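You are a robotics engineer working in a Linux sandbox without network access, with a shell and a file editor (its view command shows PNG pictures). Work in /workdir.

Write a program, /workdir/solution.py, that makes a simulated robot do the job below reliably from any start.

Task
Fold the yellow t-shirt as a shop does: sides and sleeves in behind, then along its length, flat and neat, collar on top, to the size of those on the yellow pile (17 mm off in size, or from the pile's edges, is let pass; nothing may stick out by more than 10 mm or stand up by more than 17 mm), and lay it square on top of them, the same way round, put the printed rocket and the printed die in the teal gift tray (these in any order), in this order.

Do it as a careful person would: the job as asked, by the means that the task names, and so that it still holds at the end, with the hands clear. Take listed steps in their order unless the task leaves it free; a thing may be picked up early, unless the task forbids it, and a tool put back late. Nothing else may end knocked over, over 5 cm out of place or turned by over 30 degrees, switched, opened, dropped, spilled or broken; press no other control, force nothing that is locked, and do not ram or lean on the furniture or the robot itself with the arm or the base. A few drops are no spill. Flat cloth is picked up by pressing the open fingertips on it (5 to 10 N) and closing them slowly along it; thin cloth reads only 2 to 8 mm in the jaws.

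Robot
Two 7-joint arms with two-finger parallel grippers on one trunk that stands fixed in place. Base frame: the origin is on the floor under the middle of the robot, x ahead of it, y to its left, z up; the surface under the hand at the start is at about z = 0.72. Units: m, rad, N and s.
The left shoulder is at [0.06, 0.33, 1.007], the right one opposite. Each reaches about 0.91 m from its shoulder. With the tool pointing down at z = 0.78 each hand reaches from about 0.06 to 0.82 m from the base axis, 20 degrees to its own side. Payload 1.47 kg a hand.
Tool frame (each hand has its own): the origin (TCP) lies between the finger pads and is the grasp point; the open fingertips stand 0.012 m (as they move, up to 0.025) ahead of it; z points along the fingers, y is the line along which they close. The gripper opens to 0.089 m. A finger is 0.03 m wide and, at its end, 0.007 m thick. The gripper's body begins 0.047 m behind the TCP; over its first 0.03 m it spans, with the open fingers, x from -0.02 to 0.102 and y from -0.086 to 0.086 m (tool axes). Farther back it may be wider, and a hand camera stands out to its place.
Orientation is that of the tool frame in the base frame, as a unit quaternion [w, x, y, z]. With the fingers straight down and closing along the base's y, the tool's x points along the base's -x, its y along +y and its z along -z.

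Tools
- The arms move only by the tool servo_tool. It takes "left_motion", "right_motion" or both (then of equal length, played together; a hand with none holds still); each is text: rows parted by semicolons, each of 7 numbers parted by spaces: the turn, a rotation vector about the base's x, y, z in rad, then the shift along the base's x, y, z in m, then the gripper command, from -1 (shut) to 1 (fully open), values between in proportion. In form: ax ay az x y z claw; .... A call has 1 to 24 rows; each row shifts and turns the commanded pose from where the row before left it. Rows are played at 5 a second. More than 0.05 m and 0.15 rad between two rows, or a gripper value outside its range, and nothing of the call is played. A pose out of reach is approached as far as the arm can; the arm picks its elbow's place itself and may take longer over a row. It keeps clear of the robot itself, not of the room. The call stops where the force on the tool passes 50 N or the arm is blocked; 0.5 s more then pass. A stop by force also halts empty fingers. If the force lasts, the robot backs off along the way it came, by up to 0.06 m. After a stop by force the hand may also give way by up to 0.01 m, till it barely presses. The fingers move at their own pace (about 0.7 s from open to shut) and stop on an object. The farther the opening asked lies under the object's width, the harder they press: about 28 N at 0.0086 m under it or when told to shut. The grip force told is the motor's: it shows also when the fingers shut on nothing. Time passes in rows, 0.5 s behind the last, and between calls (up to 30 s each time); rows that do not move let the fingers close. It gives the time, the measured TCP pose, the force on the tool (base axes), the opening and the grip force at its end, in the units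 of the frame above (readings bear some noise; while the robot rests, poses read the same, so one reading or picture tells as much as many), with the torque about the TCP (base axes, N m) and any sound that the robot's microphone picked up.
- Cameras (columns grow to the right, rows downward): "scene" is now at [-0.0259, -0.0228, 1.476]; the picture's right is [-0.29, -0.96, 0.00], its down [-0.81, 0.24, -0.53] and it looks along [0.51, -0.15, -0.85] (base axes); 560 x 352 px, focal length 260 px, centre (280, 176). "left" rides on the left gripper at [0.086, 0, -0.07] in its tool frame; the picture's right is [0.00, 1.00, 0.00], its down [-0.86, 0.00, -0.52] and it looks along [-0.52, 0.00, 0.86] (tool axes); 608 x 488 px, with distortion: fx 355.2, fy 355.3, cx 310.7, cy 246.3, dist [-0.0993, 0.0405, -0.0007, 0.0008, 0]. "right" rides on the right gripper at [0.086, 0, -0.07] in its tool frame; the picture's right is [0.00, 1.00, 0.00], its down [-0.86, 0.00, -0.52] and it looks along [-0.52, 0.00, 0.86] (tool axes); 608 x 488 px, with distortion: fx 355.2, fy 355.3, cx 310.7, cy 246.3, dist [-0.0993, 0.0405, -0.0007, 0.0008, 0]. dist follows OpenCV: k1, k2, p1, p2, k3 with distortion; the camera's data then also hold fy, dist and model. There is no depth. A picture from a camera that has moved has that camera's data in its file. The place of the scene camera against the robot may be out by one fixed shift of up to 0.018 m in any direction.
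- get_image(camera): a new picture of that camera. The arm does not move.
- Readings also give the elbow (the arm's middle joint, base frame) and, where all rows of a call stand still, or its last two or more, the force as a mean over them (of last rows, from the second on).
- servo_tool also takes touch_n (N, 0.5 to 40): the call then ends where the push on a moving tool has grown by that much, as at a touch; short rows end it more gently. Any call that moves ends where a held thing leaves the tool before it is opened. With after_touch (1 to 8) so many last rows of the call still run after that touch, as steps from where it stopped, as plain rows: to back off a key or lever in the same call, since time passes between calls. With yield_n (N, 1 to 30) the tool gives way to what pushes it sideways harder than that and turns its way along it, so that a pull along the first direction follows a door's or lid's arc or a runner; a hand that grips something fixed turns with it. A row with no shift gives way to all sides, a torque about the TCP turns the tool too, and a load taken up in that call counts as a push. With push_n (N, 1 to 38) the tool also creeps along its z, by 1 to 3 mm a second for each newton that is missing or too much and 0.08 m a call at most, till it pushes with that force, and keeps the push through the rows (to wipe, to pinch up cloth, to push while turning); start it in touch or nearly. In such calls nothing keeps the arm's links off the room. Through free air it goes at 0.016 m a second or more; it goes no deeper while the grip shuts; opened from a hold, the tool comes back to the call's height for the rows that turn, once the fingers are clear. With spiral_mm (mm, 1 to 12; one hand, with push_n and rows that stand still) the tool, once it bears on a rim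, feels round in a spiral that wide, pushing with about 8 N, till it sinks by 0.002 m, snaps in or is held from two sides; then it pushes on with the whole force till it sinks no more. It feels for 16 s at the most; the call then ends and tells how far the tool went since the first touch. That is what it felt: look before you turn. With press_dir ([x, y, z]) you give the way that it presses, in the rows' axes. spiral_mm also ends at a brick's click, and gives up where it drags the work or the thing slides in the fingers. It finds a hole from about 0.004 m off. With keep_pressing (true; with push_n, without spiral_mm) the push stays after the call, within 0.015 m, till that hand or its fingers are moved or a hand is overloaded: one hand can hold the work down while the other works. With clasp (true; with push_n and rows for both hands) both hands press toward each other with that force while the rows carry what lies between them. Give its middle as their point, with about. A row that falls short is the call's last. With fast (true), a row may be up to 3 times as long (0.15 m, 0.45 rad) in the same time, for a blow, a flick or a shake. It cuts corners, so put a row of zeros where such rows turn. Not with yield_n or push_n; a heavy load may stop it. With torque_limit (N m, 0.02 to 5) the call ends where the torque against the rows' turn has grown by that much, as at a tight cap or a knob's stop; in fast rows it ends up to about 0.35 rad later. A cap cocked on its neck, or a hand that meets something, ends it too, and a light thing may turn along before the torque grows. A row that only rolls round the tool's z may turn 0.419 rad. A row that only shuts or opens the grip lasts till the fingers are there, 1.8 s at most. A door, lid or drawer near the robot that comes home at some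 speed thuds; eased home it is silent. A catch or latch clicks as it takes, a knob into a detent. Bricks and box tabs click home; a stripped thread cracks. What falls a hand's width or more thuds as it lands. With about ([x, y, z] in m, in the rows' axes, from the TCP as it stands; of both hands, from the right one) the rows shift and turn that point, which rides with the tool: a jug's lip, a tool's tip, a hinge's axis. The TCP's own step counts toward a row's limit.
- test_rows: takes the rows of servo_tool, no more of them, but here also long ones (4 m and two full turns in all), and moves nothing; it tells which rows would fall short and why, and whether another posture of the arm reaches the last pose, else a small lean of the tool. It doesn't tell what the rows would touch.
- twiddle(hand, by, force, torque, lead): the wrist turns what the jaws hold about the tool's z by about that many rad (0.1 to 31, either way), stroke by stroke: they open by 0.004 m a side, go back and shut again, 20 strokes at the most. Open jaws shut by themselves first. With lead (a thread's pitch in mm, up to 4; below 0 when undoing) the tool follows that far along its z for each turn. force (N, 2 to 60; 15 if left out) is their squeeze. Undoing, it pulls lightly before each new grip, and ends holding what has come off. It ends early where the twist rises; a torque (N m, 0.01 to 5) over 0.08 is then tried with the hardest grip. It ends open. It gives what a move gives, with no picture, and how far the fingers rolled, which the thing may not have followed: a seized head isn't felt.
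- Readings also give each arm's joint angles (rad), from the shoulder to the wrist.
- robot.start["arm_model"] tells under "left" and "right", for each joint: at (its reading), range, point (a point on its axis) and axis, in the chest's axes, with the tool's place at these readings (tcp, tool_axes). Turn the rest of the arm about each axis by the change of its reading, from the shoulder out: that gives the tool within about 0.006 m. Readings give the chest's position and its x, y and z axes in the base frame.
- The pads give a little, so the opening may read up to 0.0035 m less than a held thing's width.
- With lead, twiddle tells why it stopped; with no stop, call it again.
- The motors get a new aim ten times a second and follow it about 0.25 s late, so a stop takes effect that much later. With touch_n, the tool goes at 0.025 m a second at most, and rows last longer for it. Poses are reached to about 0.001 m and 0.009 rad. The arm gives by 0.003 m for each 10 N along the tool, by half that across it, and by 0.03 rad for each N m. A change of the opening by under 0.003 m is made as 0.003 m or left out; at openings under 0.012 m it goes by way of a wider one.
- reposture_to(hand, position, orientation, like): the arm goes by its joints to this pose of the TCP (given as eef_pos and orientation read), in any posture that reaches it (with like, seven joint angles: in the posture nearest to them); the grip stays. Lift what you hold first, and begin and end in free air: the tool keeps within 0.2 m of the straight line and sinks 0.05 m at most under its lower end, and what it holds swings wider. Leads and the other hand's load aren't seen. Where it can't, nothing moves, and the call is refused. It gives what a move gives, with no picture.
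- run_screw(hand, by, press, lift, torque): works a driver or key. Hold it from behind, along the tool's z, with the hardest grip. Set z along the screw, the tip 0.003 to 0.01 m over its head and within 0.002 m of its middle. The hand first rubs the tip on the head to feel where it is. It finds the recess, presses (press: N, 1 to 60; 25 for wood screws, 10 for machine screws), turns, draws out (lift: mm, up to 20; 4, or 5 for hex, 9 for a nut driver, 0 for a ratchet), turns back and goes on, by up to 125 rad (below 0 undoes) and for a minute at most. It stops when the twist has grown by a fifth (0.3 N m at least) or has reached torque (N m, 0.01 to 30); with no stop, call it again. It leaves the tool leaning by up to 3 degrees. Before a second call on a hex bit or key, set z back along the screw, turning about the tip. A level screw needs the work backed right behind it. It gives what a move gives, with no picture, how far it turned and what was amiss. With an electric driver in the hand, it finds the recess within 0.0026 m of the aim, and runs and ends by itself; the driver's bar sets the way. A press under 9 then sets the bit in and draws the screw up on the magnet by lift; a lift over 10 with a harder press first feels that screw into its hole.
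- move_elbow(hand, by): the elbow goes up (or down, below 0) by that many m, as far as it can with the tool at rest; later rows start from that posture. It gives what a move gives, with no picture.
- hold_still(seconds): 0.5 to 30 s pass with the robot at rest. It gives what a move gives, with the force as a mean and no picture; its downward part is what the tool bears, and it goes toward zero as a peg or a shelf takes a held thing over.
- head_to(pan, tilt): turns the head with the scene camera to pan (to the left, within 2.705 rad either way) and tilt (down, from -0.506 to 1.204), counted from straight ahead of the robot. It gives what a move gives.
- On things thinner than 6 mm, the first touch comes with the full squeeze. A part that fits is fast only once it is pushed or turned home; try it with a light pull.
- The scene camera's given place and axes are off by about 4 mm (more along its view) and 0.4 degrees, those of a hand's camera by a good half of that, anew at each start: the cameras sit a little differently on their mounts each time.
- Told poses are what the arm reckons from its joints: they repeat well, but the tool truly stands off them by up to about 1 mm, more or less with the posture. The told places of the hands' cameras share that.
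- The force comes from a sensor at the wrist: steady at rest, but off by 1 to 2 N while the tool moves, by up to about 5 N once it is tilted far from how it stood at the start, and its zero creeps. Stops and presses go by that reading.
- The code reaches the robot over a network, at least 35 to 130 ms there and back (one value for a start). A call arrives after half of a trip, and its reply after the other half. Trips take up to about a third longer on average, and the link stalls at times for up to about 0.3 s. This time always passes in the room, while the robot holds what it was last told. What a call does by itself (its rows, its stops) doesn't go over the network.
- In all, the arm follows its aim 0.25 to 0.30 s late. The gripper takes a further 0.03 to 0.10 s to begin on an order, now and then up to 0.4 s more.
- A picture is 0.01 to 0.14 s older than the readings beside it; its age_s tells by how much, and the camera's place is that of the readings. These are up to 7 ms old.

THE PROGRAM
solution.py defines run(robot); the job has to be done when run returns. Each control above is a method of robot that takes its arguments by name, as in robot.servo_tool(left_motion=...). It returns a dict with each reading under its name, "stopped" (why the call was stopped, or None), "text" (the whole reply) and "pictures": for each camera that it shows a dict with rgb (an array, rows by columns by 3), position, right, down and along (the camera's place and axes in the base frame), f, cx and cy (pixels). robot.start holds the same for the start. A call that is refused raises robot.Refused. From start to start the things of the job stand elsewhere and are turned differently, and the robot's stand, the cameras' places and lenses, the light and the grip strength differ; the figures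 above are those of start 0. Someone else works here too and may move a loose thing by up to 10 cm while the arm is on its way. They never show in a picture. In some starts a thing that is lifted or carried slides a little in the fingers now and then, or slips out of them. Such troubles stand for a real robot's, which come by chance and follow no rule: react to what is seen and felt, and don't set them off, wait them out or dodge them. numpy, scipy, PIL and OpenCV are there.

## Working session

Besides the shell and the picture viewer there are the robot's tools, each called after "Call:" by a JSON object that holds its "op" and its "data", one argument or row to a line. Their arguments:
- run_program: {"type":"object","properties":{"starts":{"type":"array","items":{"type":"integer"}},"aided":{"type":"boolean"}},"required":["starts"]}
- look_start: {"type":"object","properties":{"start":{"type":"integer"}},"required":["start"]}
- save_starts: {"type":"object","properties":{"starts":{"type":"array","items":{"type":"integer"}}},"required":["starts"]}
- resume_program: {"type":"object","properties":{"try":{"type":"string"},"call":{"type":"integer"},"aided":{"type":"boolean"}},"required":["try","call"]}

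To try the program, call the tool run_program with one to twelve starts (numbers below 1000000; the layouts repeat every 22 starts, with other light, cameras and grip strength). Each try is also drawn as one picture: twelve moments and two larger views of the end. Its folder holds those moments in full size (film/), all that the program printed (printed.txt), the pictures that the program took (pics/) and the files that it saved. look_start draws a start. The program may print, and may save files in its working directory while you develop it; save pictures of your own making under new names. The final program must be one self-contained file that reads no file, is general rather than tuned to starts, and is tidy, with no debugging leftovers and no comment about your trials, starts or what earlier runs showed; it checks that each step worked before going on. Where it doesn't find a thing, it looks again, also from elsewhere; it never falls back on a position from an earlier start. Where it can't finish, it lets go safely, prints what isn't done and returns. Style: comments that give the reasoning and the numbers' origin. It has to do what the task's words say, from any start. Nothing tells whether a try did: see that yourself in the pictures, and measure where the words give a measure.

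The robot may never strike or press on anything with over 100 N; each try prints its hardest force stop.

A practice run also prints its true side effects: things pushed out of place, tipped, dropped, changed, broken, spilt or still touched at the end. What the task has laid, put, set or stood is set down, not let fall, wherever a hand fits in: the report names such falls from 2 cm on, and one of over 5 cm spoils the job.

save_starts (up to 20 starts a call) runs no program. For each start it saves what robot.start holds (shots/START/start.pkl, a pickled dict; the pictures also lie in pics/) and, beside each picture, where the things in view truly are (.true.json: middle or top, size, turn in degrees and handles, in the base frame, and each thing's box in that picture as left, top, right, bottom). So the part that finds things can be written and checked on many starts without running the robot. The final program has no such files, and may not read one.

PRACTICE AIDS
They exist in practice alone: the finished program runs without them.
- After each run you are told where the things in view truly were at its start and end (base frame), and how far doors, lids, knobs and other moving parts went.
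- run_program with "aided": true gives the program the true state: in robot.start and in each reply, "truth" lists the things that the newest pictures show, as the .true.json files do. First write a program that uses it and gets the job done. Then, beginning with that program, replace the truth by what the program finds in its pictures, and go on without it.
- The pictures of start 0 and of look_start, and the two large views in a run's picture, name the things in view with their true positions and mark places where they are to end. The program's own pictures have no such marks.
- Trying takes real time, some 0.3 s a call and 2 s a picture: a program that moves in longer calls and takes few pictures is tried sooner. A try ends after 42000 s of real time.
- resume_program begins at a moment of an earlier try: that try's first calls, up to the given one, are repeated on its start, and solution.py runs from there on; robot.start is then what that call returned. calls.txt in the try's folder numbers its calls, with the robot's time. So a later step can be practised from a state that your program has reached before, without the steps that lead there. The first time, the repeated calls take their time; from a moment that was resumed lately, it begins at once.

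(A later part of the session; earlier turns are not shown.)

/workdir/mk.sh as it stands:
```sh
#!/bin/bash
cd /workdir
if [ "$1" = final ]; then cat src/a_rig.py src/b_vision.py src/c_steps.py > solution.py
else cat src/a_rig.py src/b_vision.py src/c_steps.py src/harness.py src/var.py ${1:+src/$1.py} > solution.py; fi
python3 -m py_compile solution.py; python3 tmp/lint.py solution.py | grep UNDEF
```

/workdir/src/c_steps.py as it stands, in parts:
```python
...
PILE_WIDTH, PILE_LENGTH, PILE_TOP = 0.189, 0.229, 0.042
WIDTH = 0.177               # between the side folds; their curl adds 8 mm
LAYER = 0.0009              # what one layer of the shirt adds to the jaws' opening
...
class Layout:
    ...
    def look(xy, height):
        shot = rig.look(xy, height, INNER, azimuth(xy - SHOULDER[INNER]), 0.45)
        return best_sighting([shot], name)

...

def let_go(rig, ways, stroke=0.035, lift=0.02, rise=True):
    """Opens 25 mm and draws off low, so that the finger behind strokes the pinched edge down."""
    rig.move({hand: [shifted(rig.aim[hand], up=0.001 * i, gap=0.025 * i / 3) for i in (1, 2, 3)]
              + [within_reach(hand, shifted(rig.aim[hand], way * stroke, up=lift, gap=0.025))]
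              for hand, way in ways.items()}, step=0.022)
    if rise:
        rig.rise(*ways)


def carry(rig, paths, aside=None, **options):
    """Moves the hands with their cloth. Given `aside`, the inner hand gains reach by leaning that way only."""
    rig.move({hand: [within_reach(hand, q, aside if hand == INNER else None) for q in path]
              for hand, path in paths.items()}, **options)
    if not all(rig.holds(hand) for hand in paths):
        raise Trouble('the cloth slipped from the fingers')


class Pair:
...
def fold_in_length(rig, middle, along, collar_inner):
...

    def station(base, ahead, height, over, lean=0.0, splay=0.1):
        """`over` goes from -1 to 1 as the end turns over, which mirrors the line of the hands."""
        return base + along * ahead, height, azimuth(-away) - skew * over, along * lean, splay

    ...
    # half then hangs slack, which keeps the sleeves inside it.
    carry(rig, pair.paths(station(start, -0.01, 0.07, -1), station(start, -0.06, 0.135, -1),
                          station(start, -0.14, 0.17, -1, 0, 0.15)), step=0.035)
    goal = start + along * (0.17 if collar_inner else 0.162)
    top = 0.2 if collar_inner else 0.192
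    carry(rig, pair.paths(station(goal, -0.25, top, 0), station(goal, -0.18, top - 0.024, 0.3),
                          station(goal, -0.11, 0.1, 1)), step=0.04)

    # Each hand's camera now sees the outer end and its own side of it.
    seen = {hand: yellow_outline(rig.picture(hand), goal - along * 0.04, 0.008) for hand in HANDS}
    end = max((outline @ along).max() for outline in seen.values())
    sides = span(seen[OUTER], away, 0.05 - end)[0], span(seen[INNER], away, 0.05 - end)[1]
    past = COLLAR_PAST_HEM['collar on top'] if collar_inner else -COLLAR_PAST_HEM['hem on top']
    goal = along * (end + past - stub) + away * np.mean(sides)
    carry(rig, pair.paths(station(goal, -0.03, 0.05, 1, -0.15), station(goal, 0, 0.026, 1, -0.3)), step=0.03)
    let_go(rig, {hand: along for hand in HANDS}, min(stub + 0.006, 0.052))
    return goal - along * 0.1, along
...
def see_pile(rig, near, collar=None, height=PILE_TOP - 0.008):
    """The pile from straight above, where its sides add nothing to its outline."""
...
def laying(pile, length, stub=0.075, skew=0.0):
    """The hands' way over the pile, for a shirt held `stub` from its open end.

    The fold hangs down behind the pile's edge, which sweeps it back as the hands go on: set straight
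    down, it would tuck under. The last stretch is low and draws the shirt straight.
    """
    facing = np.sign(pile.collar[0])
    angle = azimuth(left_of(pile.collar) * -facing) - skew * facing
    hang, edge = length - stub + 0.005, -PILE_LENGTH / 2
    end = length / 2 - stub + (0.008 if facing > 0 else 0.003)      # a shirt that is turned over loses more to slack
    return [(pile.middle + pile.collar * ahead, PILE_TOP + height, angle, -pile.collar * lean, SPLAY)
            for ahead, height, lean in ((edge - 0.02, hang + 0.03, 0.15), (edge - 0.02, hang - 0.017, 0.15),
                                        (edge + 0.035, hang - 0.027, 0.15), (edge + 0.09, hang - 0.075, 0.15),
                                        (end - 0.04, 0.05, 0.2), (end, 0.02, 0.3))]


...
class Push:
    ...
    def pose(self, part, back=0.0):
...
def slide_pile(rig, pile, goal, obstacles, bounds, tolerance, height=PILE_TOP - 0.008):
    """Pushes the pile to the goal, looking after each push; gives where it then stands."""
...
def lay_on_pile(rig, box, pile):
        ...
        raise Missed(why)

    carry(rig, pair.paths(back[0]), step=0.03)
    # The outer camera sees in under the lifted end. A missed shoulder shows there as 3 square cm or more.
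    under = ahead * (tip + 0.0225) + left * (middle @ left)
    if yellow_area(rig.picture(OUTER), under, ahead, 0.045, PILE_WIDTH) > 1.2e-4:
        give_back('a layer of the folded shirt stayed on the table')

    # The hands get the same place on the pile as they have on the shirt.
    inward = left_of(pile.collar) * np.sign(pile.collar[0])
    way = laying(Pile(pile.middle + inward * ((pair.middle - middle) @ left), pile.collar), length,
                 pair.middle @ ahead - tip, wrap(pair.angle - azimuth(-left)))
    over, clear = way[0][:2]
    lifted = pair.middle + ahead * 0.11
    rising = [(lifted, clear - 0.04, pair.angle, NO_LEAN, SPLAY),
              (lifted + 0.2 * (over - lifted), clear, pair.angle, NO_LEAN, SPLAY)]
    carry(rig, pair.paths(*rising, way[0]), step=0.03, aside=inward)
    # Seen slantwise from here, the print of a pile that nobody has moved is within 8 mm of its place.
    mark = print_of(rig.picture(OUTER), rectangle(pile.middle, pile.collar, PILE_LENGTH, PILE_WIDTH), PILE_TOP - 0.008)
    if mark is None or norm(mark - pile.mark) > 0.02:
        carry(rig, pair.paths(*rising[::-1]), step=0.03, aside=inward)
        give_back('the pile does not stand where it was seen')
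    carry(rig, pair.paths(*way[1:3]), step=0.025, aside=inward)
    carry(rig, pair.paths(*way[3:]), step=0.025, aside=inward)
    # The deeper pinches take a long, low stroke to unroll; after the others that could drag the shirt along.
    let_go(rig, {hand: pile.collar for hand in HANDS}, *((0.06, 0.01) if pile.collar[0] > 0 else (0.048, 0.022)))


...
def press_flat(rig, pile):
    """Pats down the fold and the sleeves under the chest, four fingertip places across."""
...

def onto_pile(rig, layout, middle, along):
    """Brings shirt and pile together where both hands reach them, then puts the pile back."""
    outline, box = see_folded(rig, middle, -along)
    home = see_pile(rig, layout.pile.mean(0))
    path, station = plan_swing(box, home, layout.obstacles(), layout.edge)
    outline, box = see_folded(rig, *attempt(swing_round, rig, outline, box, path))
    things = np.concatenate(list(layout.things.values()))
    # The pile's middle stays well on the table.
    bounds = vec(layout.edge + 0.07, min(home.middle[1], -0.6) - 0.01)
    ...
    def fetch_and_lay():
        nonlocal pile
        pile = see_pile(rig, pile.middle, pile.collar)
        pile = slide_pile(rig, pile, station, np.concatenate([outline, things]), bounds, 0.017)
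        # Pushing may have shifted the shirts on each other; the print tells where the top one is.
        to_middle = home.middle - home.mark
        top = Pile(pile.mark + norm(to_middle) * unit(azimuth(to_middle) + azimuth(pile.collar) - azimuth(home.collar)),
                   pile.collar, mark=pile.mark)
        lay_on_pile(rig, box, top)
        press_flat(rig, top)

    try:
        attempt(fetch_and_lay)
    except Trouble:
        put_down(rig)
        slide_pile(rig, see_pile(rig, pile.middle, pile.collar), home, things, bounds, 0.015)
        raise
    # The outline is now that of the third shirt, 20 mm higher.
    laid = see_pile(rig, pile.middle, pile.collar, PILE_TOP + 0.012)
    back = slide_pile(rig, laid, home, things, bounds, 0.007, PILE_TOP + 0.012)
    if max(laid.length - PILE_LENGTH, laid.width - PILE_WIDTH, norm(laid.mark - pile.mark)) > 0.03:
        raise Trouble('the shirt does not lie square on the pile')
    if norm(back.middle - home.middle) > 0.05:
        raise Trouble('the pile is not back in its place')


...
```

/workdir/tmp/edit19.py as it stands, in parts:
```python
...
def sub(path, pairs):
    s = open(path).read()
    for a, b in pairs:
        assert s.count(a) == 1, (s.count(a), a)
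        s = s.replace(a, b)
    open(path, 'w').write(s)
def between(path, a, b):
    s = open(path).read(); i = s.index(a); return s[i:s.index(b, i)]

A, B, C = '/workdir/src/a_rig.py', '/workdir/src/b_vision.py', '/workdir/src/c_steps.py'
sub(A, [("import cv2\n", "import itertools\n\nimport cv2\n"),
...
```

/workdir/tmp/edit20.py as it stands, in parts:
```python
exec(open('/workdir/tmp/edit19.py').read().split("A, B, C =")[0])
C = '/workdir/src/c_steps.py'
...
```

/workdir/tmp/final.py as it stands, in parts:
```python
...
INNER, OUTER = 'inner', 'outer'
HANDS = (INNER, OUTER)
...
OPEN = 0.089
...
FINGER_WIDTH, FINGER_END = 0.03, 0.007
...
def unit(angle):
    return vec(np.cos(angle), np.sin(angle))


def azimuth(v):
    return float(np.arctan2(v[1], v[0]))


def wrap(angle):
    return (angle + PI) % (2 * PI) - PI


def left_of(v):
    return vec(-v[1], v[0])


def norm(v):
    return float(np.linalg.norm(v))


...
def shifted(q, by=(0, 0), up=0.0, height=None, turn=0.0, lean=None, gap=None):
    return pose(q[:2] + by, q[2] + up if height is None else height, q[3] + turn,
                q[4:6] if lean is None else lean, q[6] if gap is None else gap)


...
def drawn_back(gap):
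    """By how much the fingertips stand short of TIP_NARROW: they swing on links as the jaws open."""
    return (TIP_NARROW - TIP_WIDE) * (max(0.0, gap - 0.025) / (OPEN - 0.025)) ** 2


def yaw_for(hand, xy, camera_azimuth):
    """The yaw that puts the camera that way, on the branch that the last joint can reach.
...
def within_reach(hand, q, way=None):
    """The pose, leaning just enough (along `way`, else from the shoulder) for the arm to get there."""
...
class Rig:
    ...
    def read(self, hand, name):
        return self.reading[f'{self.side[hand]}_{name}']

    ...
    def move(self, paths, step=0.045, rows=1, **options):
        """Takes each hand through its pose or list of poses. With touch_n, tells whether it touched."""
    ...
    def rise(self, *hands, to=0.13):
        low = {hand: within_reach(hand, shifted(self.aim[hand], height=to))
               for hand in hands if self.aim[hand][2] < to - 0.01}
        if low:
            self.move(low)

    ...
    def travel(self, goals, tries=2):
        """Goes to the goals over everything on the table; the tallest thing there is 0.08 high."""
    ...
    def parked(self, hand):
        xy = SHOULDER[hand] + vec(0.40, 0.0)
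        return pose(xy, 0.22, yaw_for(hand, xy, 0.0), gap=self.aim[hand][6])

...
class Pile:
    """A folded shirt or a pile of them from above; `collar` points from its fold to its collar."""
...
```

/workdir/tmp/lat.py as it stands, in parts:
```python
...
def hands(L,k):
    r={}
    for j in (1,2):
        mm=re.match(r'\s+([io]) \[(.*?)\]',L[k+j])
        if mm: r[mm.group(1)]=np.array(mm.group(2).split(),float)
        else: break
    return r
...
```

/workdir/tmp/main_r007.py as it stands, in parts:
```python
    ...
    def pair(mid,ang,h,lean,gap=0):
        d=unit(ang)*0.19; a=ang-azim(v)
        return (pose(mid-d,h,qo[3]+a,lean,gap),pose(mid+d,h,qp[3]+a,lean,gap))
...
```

```bash
cd /workdir; cat > tmp/edit21.py <<'E'
exec(open('/workdir/tmp/edit19.py').read().split("A, B, C =")[0])
C = '/workdir/src/c_steps.py'
sub(C, [
(between(C, "def let_go", "def carry"),
'''def let_go(rig, ways, stroke=0.035, lift=0.02, gap=0.025, rise=True):
    """Opens to `gap` and draws off low, so that the finger behind strokes the pinched edge down."""
    paths = {}
    for hand, way in ways.items():
        # However wide the jaws open, that finger goes back no farther, and no higher, than at 25 mm.
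        q, more = rig.aim[hand], (gap - 0.025) / 2
        opened = shifted(q, way * more, up=0.003 + more * (q[4:6] @ way) - drawn_back(gap), gap=gap)
        paths[hand] = [q + (opened - q) * part for part in (1 / 3, 2 / 3, 1)]
        paths[hand].append(within_reach(hand, shifted(opened, way * stroke, up=lift - 0.003)))
    rig.move(paths, step=0.022)
    if rise:
        rig.rise(*ways)


'''),
(between(C, "    def station(base, ahead", "    # Each hand's camera now sees"),
'''    def station(base, ahead, height, over, lean=0.0, splay=0.1, near=0.0):
        """`over` goes from -1 to 1 as the end turns over, which mirrors the line of the hands."""
        return (base + along * ahead - away * near, height, azimuth(-away) - skew * over,
                along * lean - away * 3 * near, splay)

    # Drawing the shirt inward first brings its outer end within the inner hand's reach. The raised
    # half then hangs slack. Its upper sleeve droops and swings toward the far side; from hands that
    # pass nearer to the robot, it still lands inside.
    near = 0.035 if collar_inner else 0.0
    carry(rig, pair.paths(station(start, -0.01, 0.07, -1), station(start, -0.06, 0.135, -1),
                          station(start, -0.14, 0.17, -1, splay=0.15, near=0.2 * near)), step=0.035)
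    goal, top = (start + along * 0.17, 0.2) if collar_inner else (start + along * 0.162, 0.192)
    carry(rig, pair.paths(station(goal, -0.25, top, 0, near=near), station(goal, -0.18, top - 0.024, 0.3, near=near),
                          station(goal, -0.11, 0.1, 1, near=0.4 * near)), step=0.04)

'''),
("(0.008 if facing > 0 else 0.003)      # a shirt that is turned over loses more to slack", "(0.006 if facing > 0 else 0.001)      # a shirt that is turned over loses more to slack"),
(between(C, "    # The hands get the same place on the pile", "    over, clear = way"),
'''    # The hands get the same place on the pile as they have on the shirt. It comes to lie turned about its
    # fold by 2 degrees toward the inner hand, so they aim as far the other way.
    inward = left_of(pile.collar) * np.sign(pile.collar[0])
    aim = Pile(pile.middle + inward * ((pair.middle - middle) @ left - 0.004), unit(azimuth(pile.collar - 0.035 * inward)))
    way = laying(aim, length, pair.middle @ ahead - tip, wrap(pair.angle - azimuth(-left)))
'''),
(between(C, "    # The deeper pinches take a long", "def onto_pile"),
'''    # These deep pinches take a long, low stroke to unroll, and they spring up wide: narrow jaws would drag them.
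    let_go(rig, {hand: pile.collar for hand in HANDS}, 0.06, 0.01, 0.05)


def fingers_at(xy, way, gap, tilt=0.0):
    """The outer hand's pose with its jaws along `way` and its lower fingertip at height 0."""
    camera = azimuth(left_of(way) * np.copysign(1, left_of(way) @ (1, -1)))     # not toward the shoulder
    return pose(xy, (gap / 2 + FINGER_END) * np.sin(tilt) - drawn_back(gap), yaw_for(OUTER, xy, camera), way * tilt, gap)


def press_along(rig, path, force):
    """Sets the outer hand on top of the pile in the first of these poses, and presses on through the others."""
    # Leaning along the fingertips' edge keeps both of them on the cloth.
    leaning = within_reach(OUTER, shifted(path[-1], up=PILE_TOP), unit(path[-1][3])) - shifted(path[-1], up=PILE_TOP)
    over = shifted(path[0] + leaning, up=PILE_TOP + 0.05)
    if rig.aim[OUTER][2] > over[2] + 0.03:
        rig.travel({OUTER: over, INNER: rig.parked(INNER)})
    rig.move({OUTER: over})
    rig.move({OUTER: shifted(over, up=-0.05)}, step=0.01, touch_n=force)
    if path[1:]:
        rig.move({OUTER: shifted(rig.aim[OUTER], up=-0.0005)}, rows=3, push_n=force)
        rig.move({OUTER: [rig.aim[OUTER] + q - path[0] for q in path[1:]]}, step=0.006, push_n=force)
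    rig.move({OUTER: shifted(rig.aim[OUTER], height=path[-1][2] + PILE_TOP + 0.05)})


def centre_on_pile(rig, pile):
    """Where the shirt's print isn't over that of the shirt below, draws it there with both fingertips."""
    mark = see_pile(rig, pile.middle, pile.collar, LAID_TOP).mark
    if norm(pile.mark - mark) > TRIM:
        way = unit(azimuth(pile.mark - mark))
        # Cloth follows only a pull, so the fingers go on its leading side.
        press_along(rig, [fingers_at(xy + 0.05 * way, left_of(way), 0.08) for xy in (mark, pile.mark)], 4)
        return True
    return False


def smooth_shoulders(rig, pile):
    """One fingertip holds the chest. As the jaws open, the other strokes the shoulder flat: 5 mm
    higher, it can't take the load and drag the shirt along."""
    for side in (left_of(pile.collar), -left_of(pile.collar)):
        start, way = pile.middle + pile.collar * 0.015 + side * 0.06, unit(azimuth(pile.collar + 0.12 * side))
        press_along(rig, [fingers_at(start + way * gap / 2, way, gap, np.arcsin(0.005 / (gap + FINGER_END)))
                          for gap in np.linspace(0.02, OPEN - 0.002, 10)], 6)


def pat_down(rig, pile):
    """Pats down the fold and the sleeves under the chest, four fingertip places across."""
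    for ahead, aside in ((0.0, -0.022), (0.0, 0.022), (-0.085, 0.022), (-0.085, -0.022)):
        xy = pile.middle + pile.collar * ahead + left_of(pile.collar) * aside
        press_along(rig, [fingers_at(xy, left_of(pile.collar), OPEN)], 8)


def tidy(rig, pile):
    """Makes the laid shirt neat."""
    for step in (centre_on_pile, smooth_shoulders, centre_on_pile, pat_down):
        try:
            step(rig, pile)
        except OutOfReach:      # the shirt is on the pile all the same, and is looked over afterwards
            rig.rise(OUTER)


TRIM = 0.011


'''),
("        press_flat(rig, top)\n", "        tidy(rig, top)\n"),
("WIDTH = 0.177 ", "LAID_TOP = PILE_TOP + 0.012 # where the outline of a third shirt on the pile lies\nWIDTH = 0.177 "),
("""    # The outline is now that of the third shirt, 20 mm higher.
    laid = see_pile(rig, pile.middle, pile.collar, PILE_TOP + 0.012)
    back = slide_pile(rig, laid, home, things, bounds, 0.007, PILE_TOP + 0.012)""",
"""    laid = see_pile(rig, pile.middle, pile.collar, LAID_TOP)
    back = slide_pile(rig, laid, home, things, bounds, 0.007, LAID_TOP)"""),
])
E
python3 tmp/edit21.py; cat > src/var.py <<'E'
TRIM = 0.007
def stage_a(rig, pile): return centre_on_pile(rig, pile)
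def stage_t(rig, pile): rig.look(pile.middle, 0.36)
def stage_b(rig, pile): return centre_on_pile(rig, pile)
def stage_c(rig, pile): rig.look(pile.middle, 0.36)
def tidy(rig, pile):
    try:
        if stage_a(rig, pile): stage_t(rig, pile)
        smooth_shoulders(rig, pile)
        if stage_b(rig, pile): stage_c(rig, pile)
        pat_down(rig, pile)
    except OutOfReach: rig.rise(OUTER)
E
./mk.sh; python3 tmp/mock.py runs/019_start193 | tail; grep -A2 -E "tidy|lay_on_pile.let_go|fold_in_length.carry" tmp/mock_start193/log.txt | grep -v '^--' | cut -c1-110 | head -90
```

```text
calls 173 time 288
 85.5    4 fold_in_length.carry n=8
      i [ 0.374  0.001  0.173  3.396 -0.165 -0.043] F=[0, 0, 0] o=0.006 q=0.8 0.0 0.0 1.0 0.0 1.0 1.2 T=[0, 0,
      o [ 0.226 -0.037  0.173  0.255  0.125  0.033] F=[0, 0, 0] o=0.006 q=1.1 0.0 0.0 1.0 0.0 1.0 -2.4 T=[0, 0
 87.4    4 fold_in_length.carry n=7
      i [ 0.418 -0.194  0.103  3.395 -0.137 -0.036] F=[0, 0, 0] o=0.006 q=1.0 0.0 0.0 1.0 0.0 1.0 1.3 T=[0, 0,
      o [ 0.27  -0.232  0.103  0.254 -0.107 -0.061] F=[0, 0, 0] o=0.006 q=0.4 0.0 0.0 1.0 0.0 1.0 -3.1 T=[0, 0
 88.9    5 fold_in_length.carry n=5
      i [ 0.463 -0.26   0.029  3.395  0.019 -0.016] F=[0, 0, 0] o=0.006 q=1.0 0.0 0.0 1.0 0.0 1.0 1.3 T=[0, 0,
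      o [ 0.315 -0.299  0.029  0.254 -0.098  0.301] F=[0, 0, 0] o=0.006 q=0.1 0.0 0.0 1.0 0.0 1.0 -3.4 T=[0, 0
177.2    8 onto_pile.lay_on_pile.let_go n=6
      i [ 0.294 -0.385  0.069  1.553  0.295 -0.195] F=[0, 0, 0] o=0.050000199999999995 q=1.3 0.0 0.0 1.0 0.0 1
      o [ 0.291 -0.544  0.069 -4.73   0.303  0.145] F=[0, 0, 0] o=0.050000199999999995 q=-0.8 0.0 0.0 1.0 0.0 
178.1    8 onto_pile.lay_on_pile.let_go.rise n=2
      i [ 0.294 -0.385  0.133  1.553  0.295 -0.195] F=[0, 0, 0] o=0.050000199999999995 q=1.3 0.0 0.0 1.0 0.0 1
      o [ 0.291 -0.544  0.133 -4.73   0.303  0.145] F=[0, 0, 0] o=0.050000199999999995 q=-0.8 0.0 0.0 1.0 0.0 
182.2    8 onto_pile.tidy.stage_a.centre_on_pile.see_pile.look.travel n=18
      i [ 0.46   0.33   0.223  3.142  0.    -0.   ] F=[0, 0, 0] o=0.050000199999999995 q=-0.0 0.0 0.0 1.0 0.0 
      o [ 0.376 -0.452  0.261 -3.51   0.42  -0.162] F=[0, 0, 0] o=0.089 q=-0.4 0.0 0.0 1.0 0.0 1.0 0.0 T=[0, 0
PIC p20_onto_pile-tidy-stage_a-centre_on_pile-see_pile ('yellow t', [0.371, 0.216, 0.734], None, 0.759) ('fold
LOG print_of [ 0.426 -0.464]
LOG see_pile Pile([ 0.41  -0.465] 177.0 0.204 0.170 [ 0.426 -0.464])
184.7    8 onto_pile.tidy.smooth_shoulders.press_along.travel n=10
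      i [ 0.46   0.33   0.22   3.142  0.    -0.   ] F=[0, 0, 0] o=0.050000199999999995 q=-0.0 0.0 0.0 1.0 0.0 
      o [ 0.382 -0.525  0.13  -4.645 -0.186 -0.013] F=[0, 0, 0] o=0.020000079999999996 q=-0.5 0.0 0.0 1.0 0.0 
185.4    8 onto_pile.tidy.smooth_shoulders.press_along n=1
      o [ 0.382 -0.525  0.095 -4.645 -0.186 -0.012] F=[0, 0, 0] o=0.020000079999999996 q=-0.5 0.0 0.0 1.0 0.0 
186.9    8 onto_pile.tidy.smooth_shoulders.press_along n=5
      o [ 0.382 -0.525  0.045 -4.645 -0.186 -0.012] F=[0, 0, 0] o=0.020000079999999996 q=-0.5 0.0 0.0 1.0 0.0 
188.0    8 onto_pile.tidy.smooth_shoulders.press_along n=3
      o [ 0.382 -0.525  0.045 -4.645 -0.186 -0.012] F=[0, 0, 6] o=0.020000079999999996 q=-0.5 0.0 0.0 1.0 0.0 
190.3    8 onto_pile.tidy.smooth_shoulders.press_along n=9
      o [ 0.348 -0.527  0.033 -4.645 -0.053 -0.004] F=[0, 0, 6] o=0.08700017 q=-0.6 0.0 0.0 1.0 0.0 1.0 0.9 T=
191.2    8 onto_pile.tidy.smooth_shoulders.press_along n=2
      o [ 0.348 -0.527  0.086 -4.645 -0.053 -0.004] F=[0, 0, 0] o=0.08700017 q=-0.6 0.0 0.0 1.0 0.0 1.0 0.9 T=
192.3    8 onto_pile.tidy.smooth_shoulders.press_along n=3
      o [ 0.388 -0.403  0.098 -4.884 -0.184  0.032] F=[0, 0, 0] o=0.020000079999999996 q=-0.2 0.0 0.0 1.0 0.0 
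193.8    8 onto_pile.tidy.smooth_shoulders.press_along n=5
      o [ 0.388 -0.403  0.048 -4.884 -0.184  0.032] F=[0, 0, 0] o=0.020000079999999996 q=-0.2 0.0 0.0 1.0 0.0 
194.9    8 onto_pile.tidy.smooth_shoulders.press_along n=3
      o [ 0.388 -0.403  0.048 -4.884 -0.184  0.032] F=[0, 0, 6] o=0.020000079999999996 q=-0.2 0.0 0.0 1.0 0.0 
197.2    8 onto_pile.tidy.smooth_shoulders.press_along n=9
      o [ 0.355 -0.397  0.036 -4.884 -0.052  0.009] F=[0, 0, 6] o=0.08700017 q=-0.2 0.0 0.0 1.0 0.0 1.0 1.5 T=
198.1    8 onto_pile.tidy.smooth_shoulders.press_along n=2
      o [ 0.355 -0.397  0.086 -4.884 -0.052  0.009] F=[0, 0, 0] o=0.08700017 q=-0.2 0.0 0.0 1.0 0.0 1.0 1.5 T=
199.0    8 onto_pile.tidy.stage_b.centre_on_pile.see_pile.look.travel.rise n=2
      o [ 0.355 -0.397  0.133 -4.884 -0.052  0.009] F=[0, 0, 0] o=0.08700017 q=-0.2 0.0 0.0 1.0 0.0 1.0 1.5 T=
201.9    8 onto_pile.tidy.stage_b.centre_on_pile.see_pile.look.travel n=12
      i [ 0.46   0.33   0.22   3.142  0.    -0.   ] F=[0, 0, 0] o=0.050000199999999995 q=-0.0 0.0 0.0 1.0 0.0 
      o [ 0.376 -0.452  0.261 -3.51   0.42  -0.162] F=[0, 0, 0] o=0.089 q=-0.4 0.0 0.0 1.0 0.0 1.0 0.1 T=[0, 0
PIC p21_onto_pile-tidy-stage_b-centre_on_pile-see_pile ('yellow t', [0.371, 0.216, 0.734], None, 0.759) ('fold
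LOG print_of [ 0.426 -0.464]
LOG see_pile Pile([ 0.41  -0.465] 177.0 0.204 0.170 [ 0.426 -0.464])
203.6    8 onto_pile.tidy.pat_down.press_along.travel n=6
      i [ 0.46   0.33   0.22   3.142 -0.    -0.   ] F=[0, 0, 0] o=0.050000199999999995 q=-0.0 0.0 0.0 1.0 0.0 
      o [ 0.411 -0.443  0.13  -3.194 -0.    -0.   ] F=[0, 0, 0] o=0.089 q=-0.3 0.0 0.0 1.0 0.0 1.0 -0.2 T=[0, 
204.5    8 onto_pile.tidy.pat_down.press_along n=2
      o [ 0.411 -0.443  0.08  -3.194 -0.    -0.   ] F=[0, 0, 0] o=0.089 q=-0.3 0.0 0.0 1.0 0.0 1.0 -0.2 T=[0, 
206.0    8 onto_pile.tidy.pat_down.press_along n=5
      o [ 0.411 -0.443  0.03  -3.194 -0.    -0.   ] F=[0, 0, 0] o=0.089 q=-0.3 0.0 0.0 1.0 0.0 1.0 -0.2 T=[0, 
206.9    8 onto_pile.tidy.pat_down.press_along n=2
      o [ 0.411 -0.443  0.08  -3.194 -0.    -0.   ] F=[0, 0, 0] o=0.089 q=-0.3 0.0 0.0 1.0 0.0 1.0 -0.2 T=[0, 
207.6    8 onto_pile.tidy.pat_down.press_along n=1
      o [ 0.409 -0.487  0.08  -3.194 -0.    -0.   ] F=[0, 0, 0] o=0.089 q=-0.4 0.0 0.0 1.0 0.0 1.0 -0.3 T=[0, 
209.1    8 onto_pile.tidy.pat_down.press_along n=5
      o [ 0.409 -0.487  0.03  -3.194 -0.    -0.   ] F=[0, 0, 0] o=0.089 q=-0.4 0.0 0.0 1.0 0.0 1.0 -0.3 T=[0, 
210.0    8 onto_pile.tidy.pat_down.press_along n=2
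      o [ 0.409 -0.487  0.08  -3.194 -0.    -0.   ] F=[0, 0, 0] o=0.089 q=-0.4 0.0 0.0 1.0 0.0 1.0 -0.3 T=[0, 
210.9    8 onto_pile.tidy.pat_down.press_along n=2
      o [ 0.494 -0.491  0.08  -3.194 -0.    -0.   ] F=[0, 0, 0] o=0.089 q=-0.4 0.0 0.0 1.0 0.0 1.0 -0.2 T=[0, 
212.4    8 onto_pile.tidy.pat_down.press_along n=5
      o [ 0.494 -0.491  0.03  -3.194 -0.    -0.   ] F=[0, 0, 0] o=0.089 q=-0.4 0.0 0.0 1.0 0.0 1.0 -0.2 T=[0, 
213.3    8 onto_pile.tidy.pat_down.press_along n=2
      o [ 0.494 -0.491  0.08  -3.194 -0.    -0.   ] F=[0, 0, 0] o=0.089 q=-0.4 0.0 0.0 1.0 0.0 1.0 -0.2 T=[0, 
214.0    8 onto_pile.tidy.pat_down.press_along n=1
      o [ 0.496 -0.447  0.08  -3.194 -0.    -0.   ] F=[0, 0, 0] o=0.089 q=-0.3 0.0 0.0 1.0 0.0 1.0 -0.1 T=[0, 
215.5    8 onto_pile.tidy.pat_down.press_along n=5
      o [ 0.496 -0.447  0.03  -3.194 -0.    -0.   ] F=[0, 0, 0] o=0.089 q=-0.3 0.0 0.0 1.0 0.0 1.0 -0.1 T=[0, 
216.4    8 onto_pile.tidy.pat_down.press_along n=2
      o [ 0.496 -0.447  0.08  -3.194 -0.    -0.   ] F=[0, 0, 0] o=0.089 q=-0.3 0.0 0.0 1.0 0.0 1.0 -0.1 T=[0, 
217.3    8 onto_pile.see_pile.look.travel.rise n=2
```

```bash
cd /workdir; ls; wc -l src/*.py solution.py
```

```text
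__pycache__
lib0.py
lib1.py
mk.sh
pics
runs
shots
solution.py
src
start0
tmp
vis1.py
   299 src/a_rig.py
   242 src/b_vision.py
   966 src/c_steps.py
    40 src/dry.py
    46 src/exp.py
    67 src/harness.py
    12 src/var.py
  1586 solution.py
  3258 total
```

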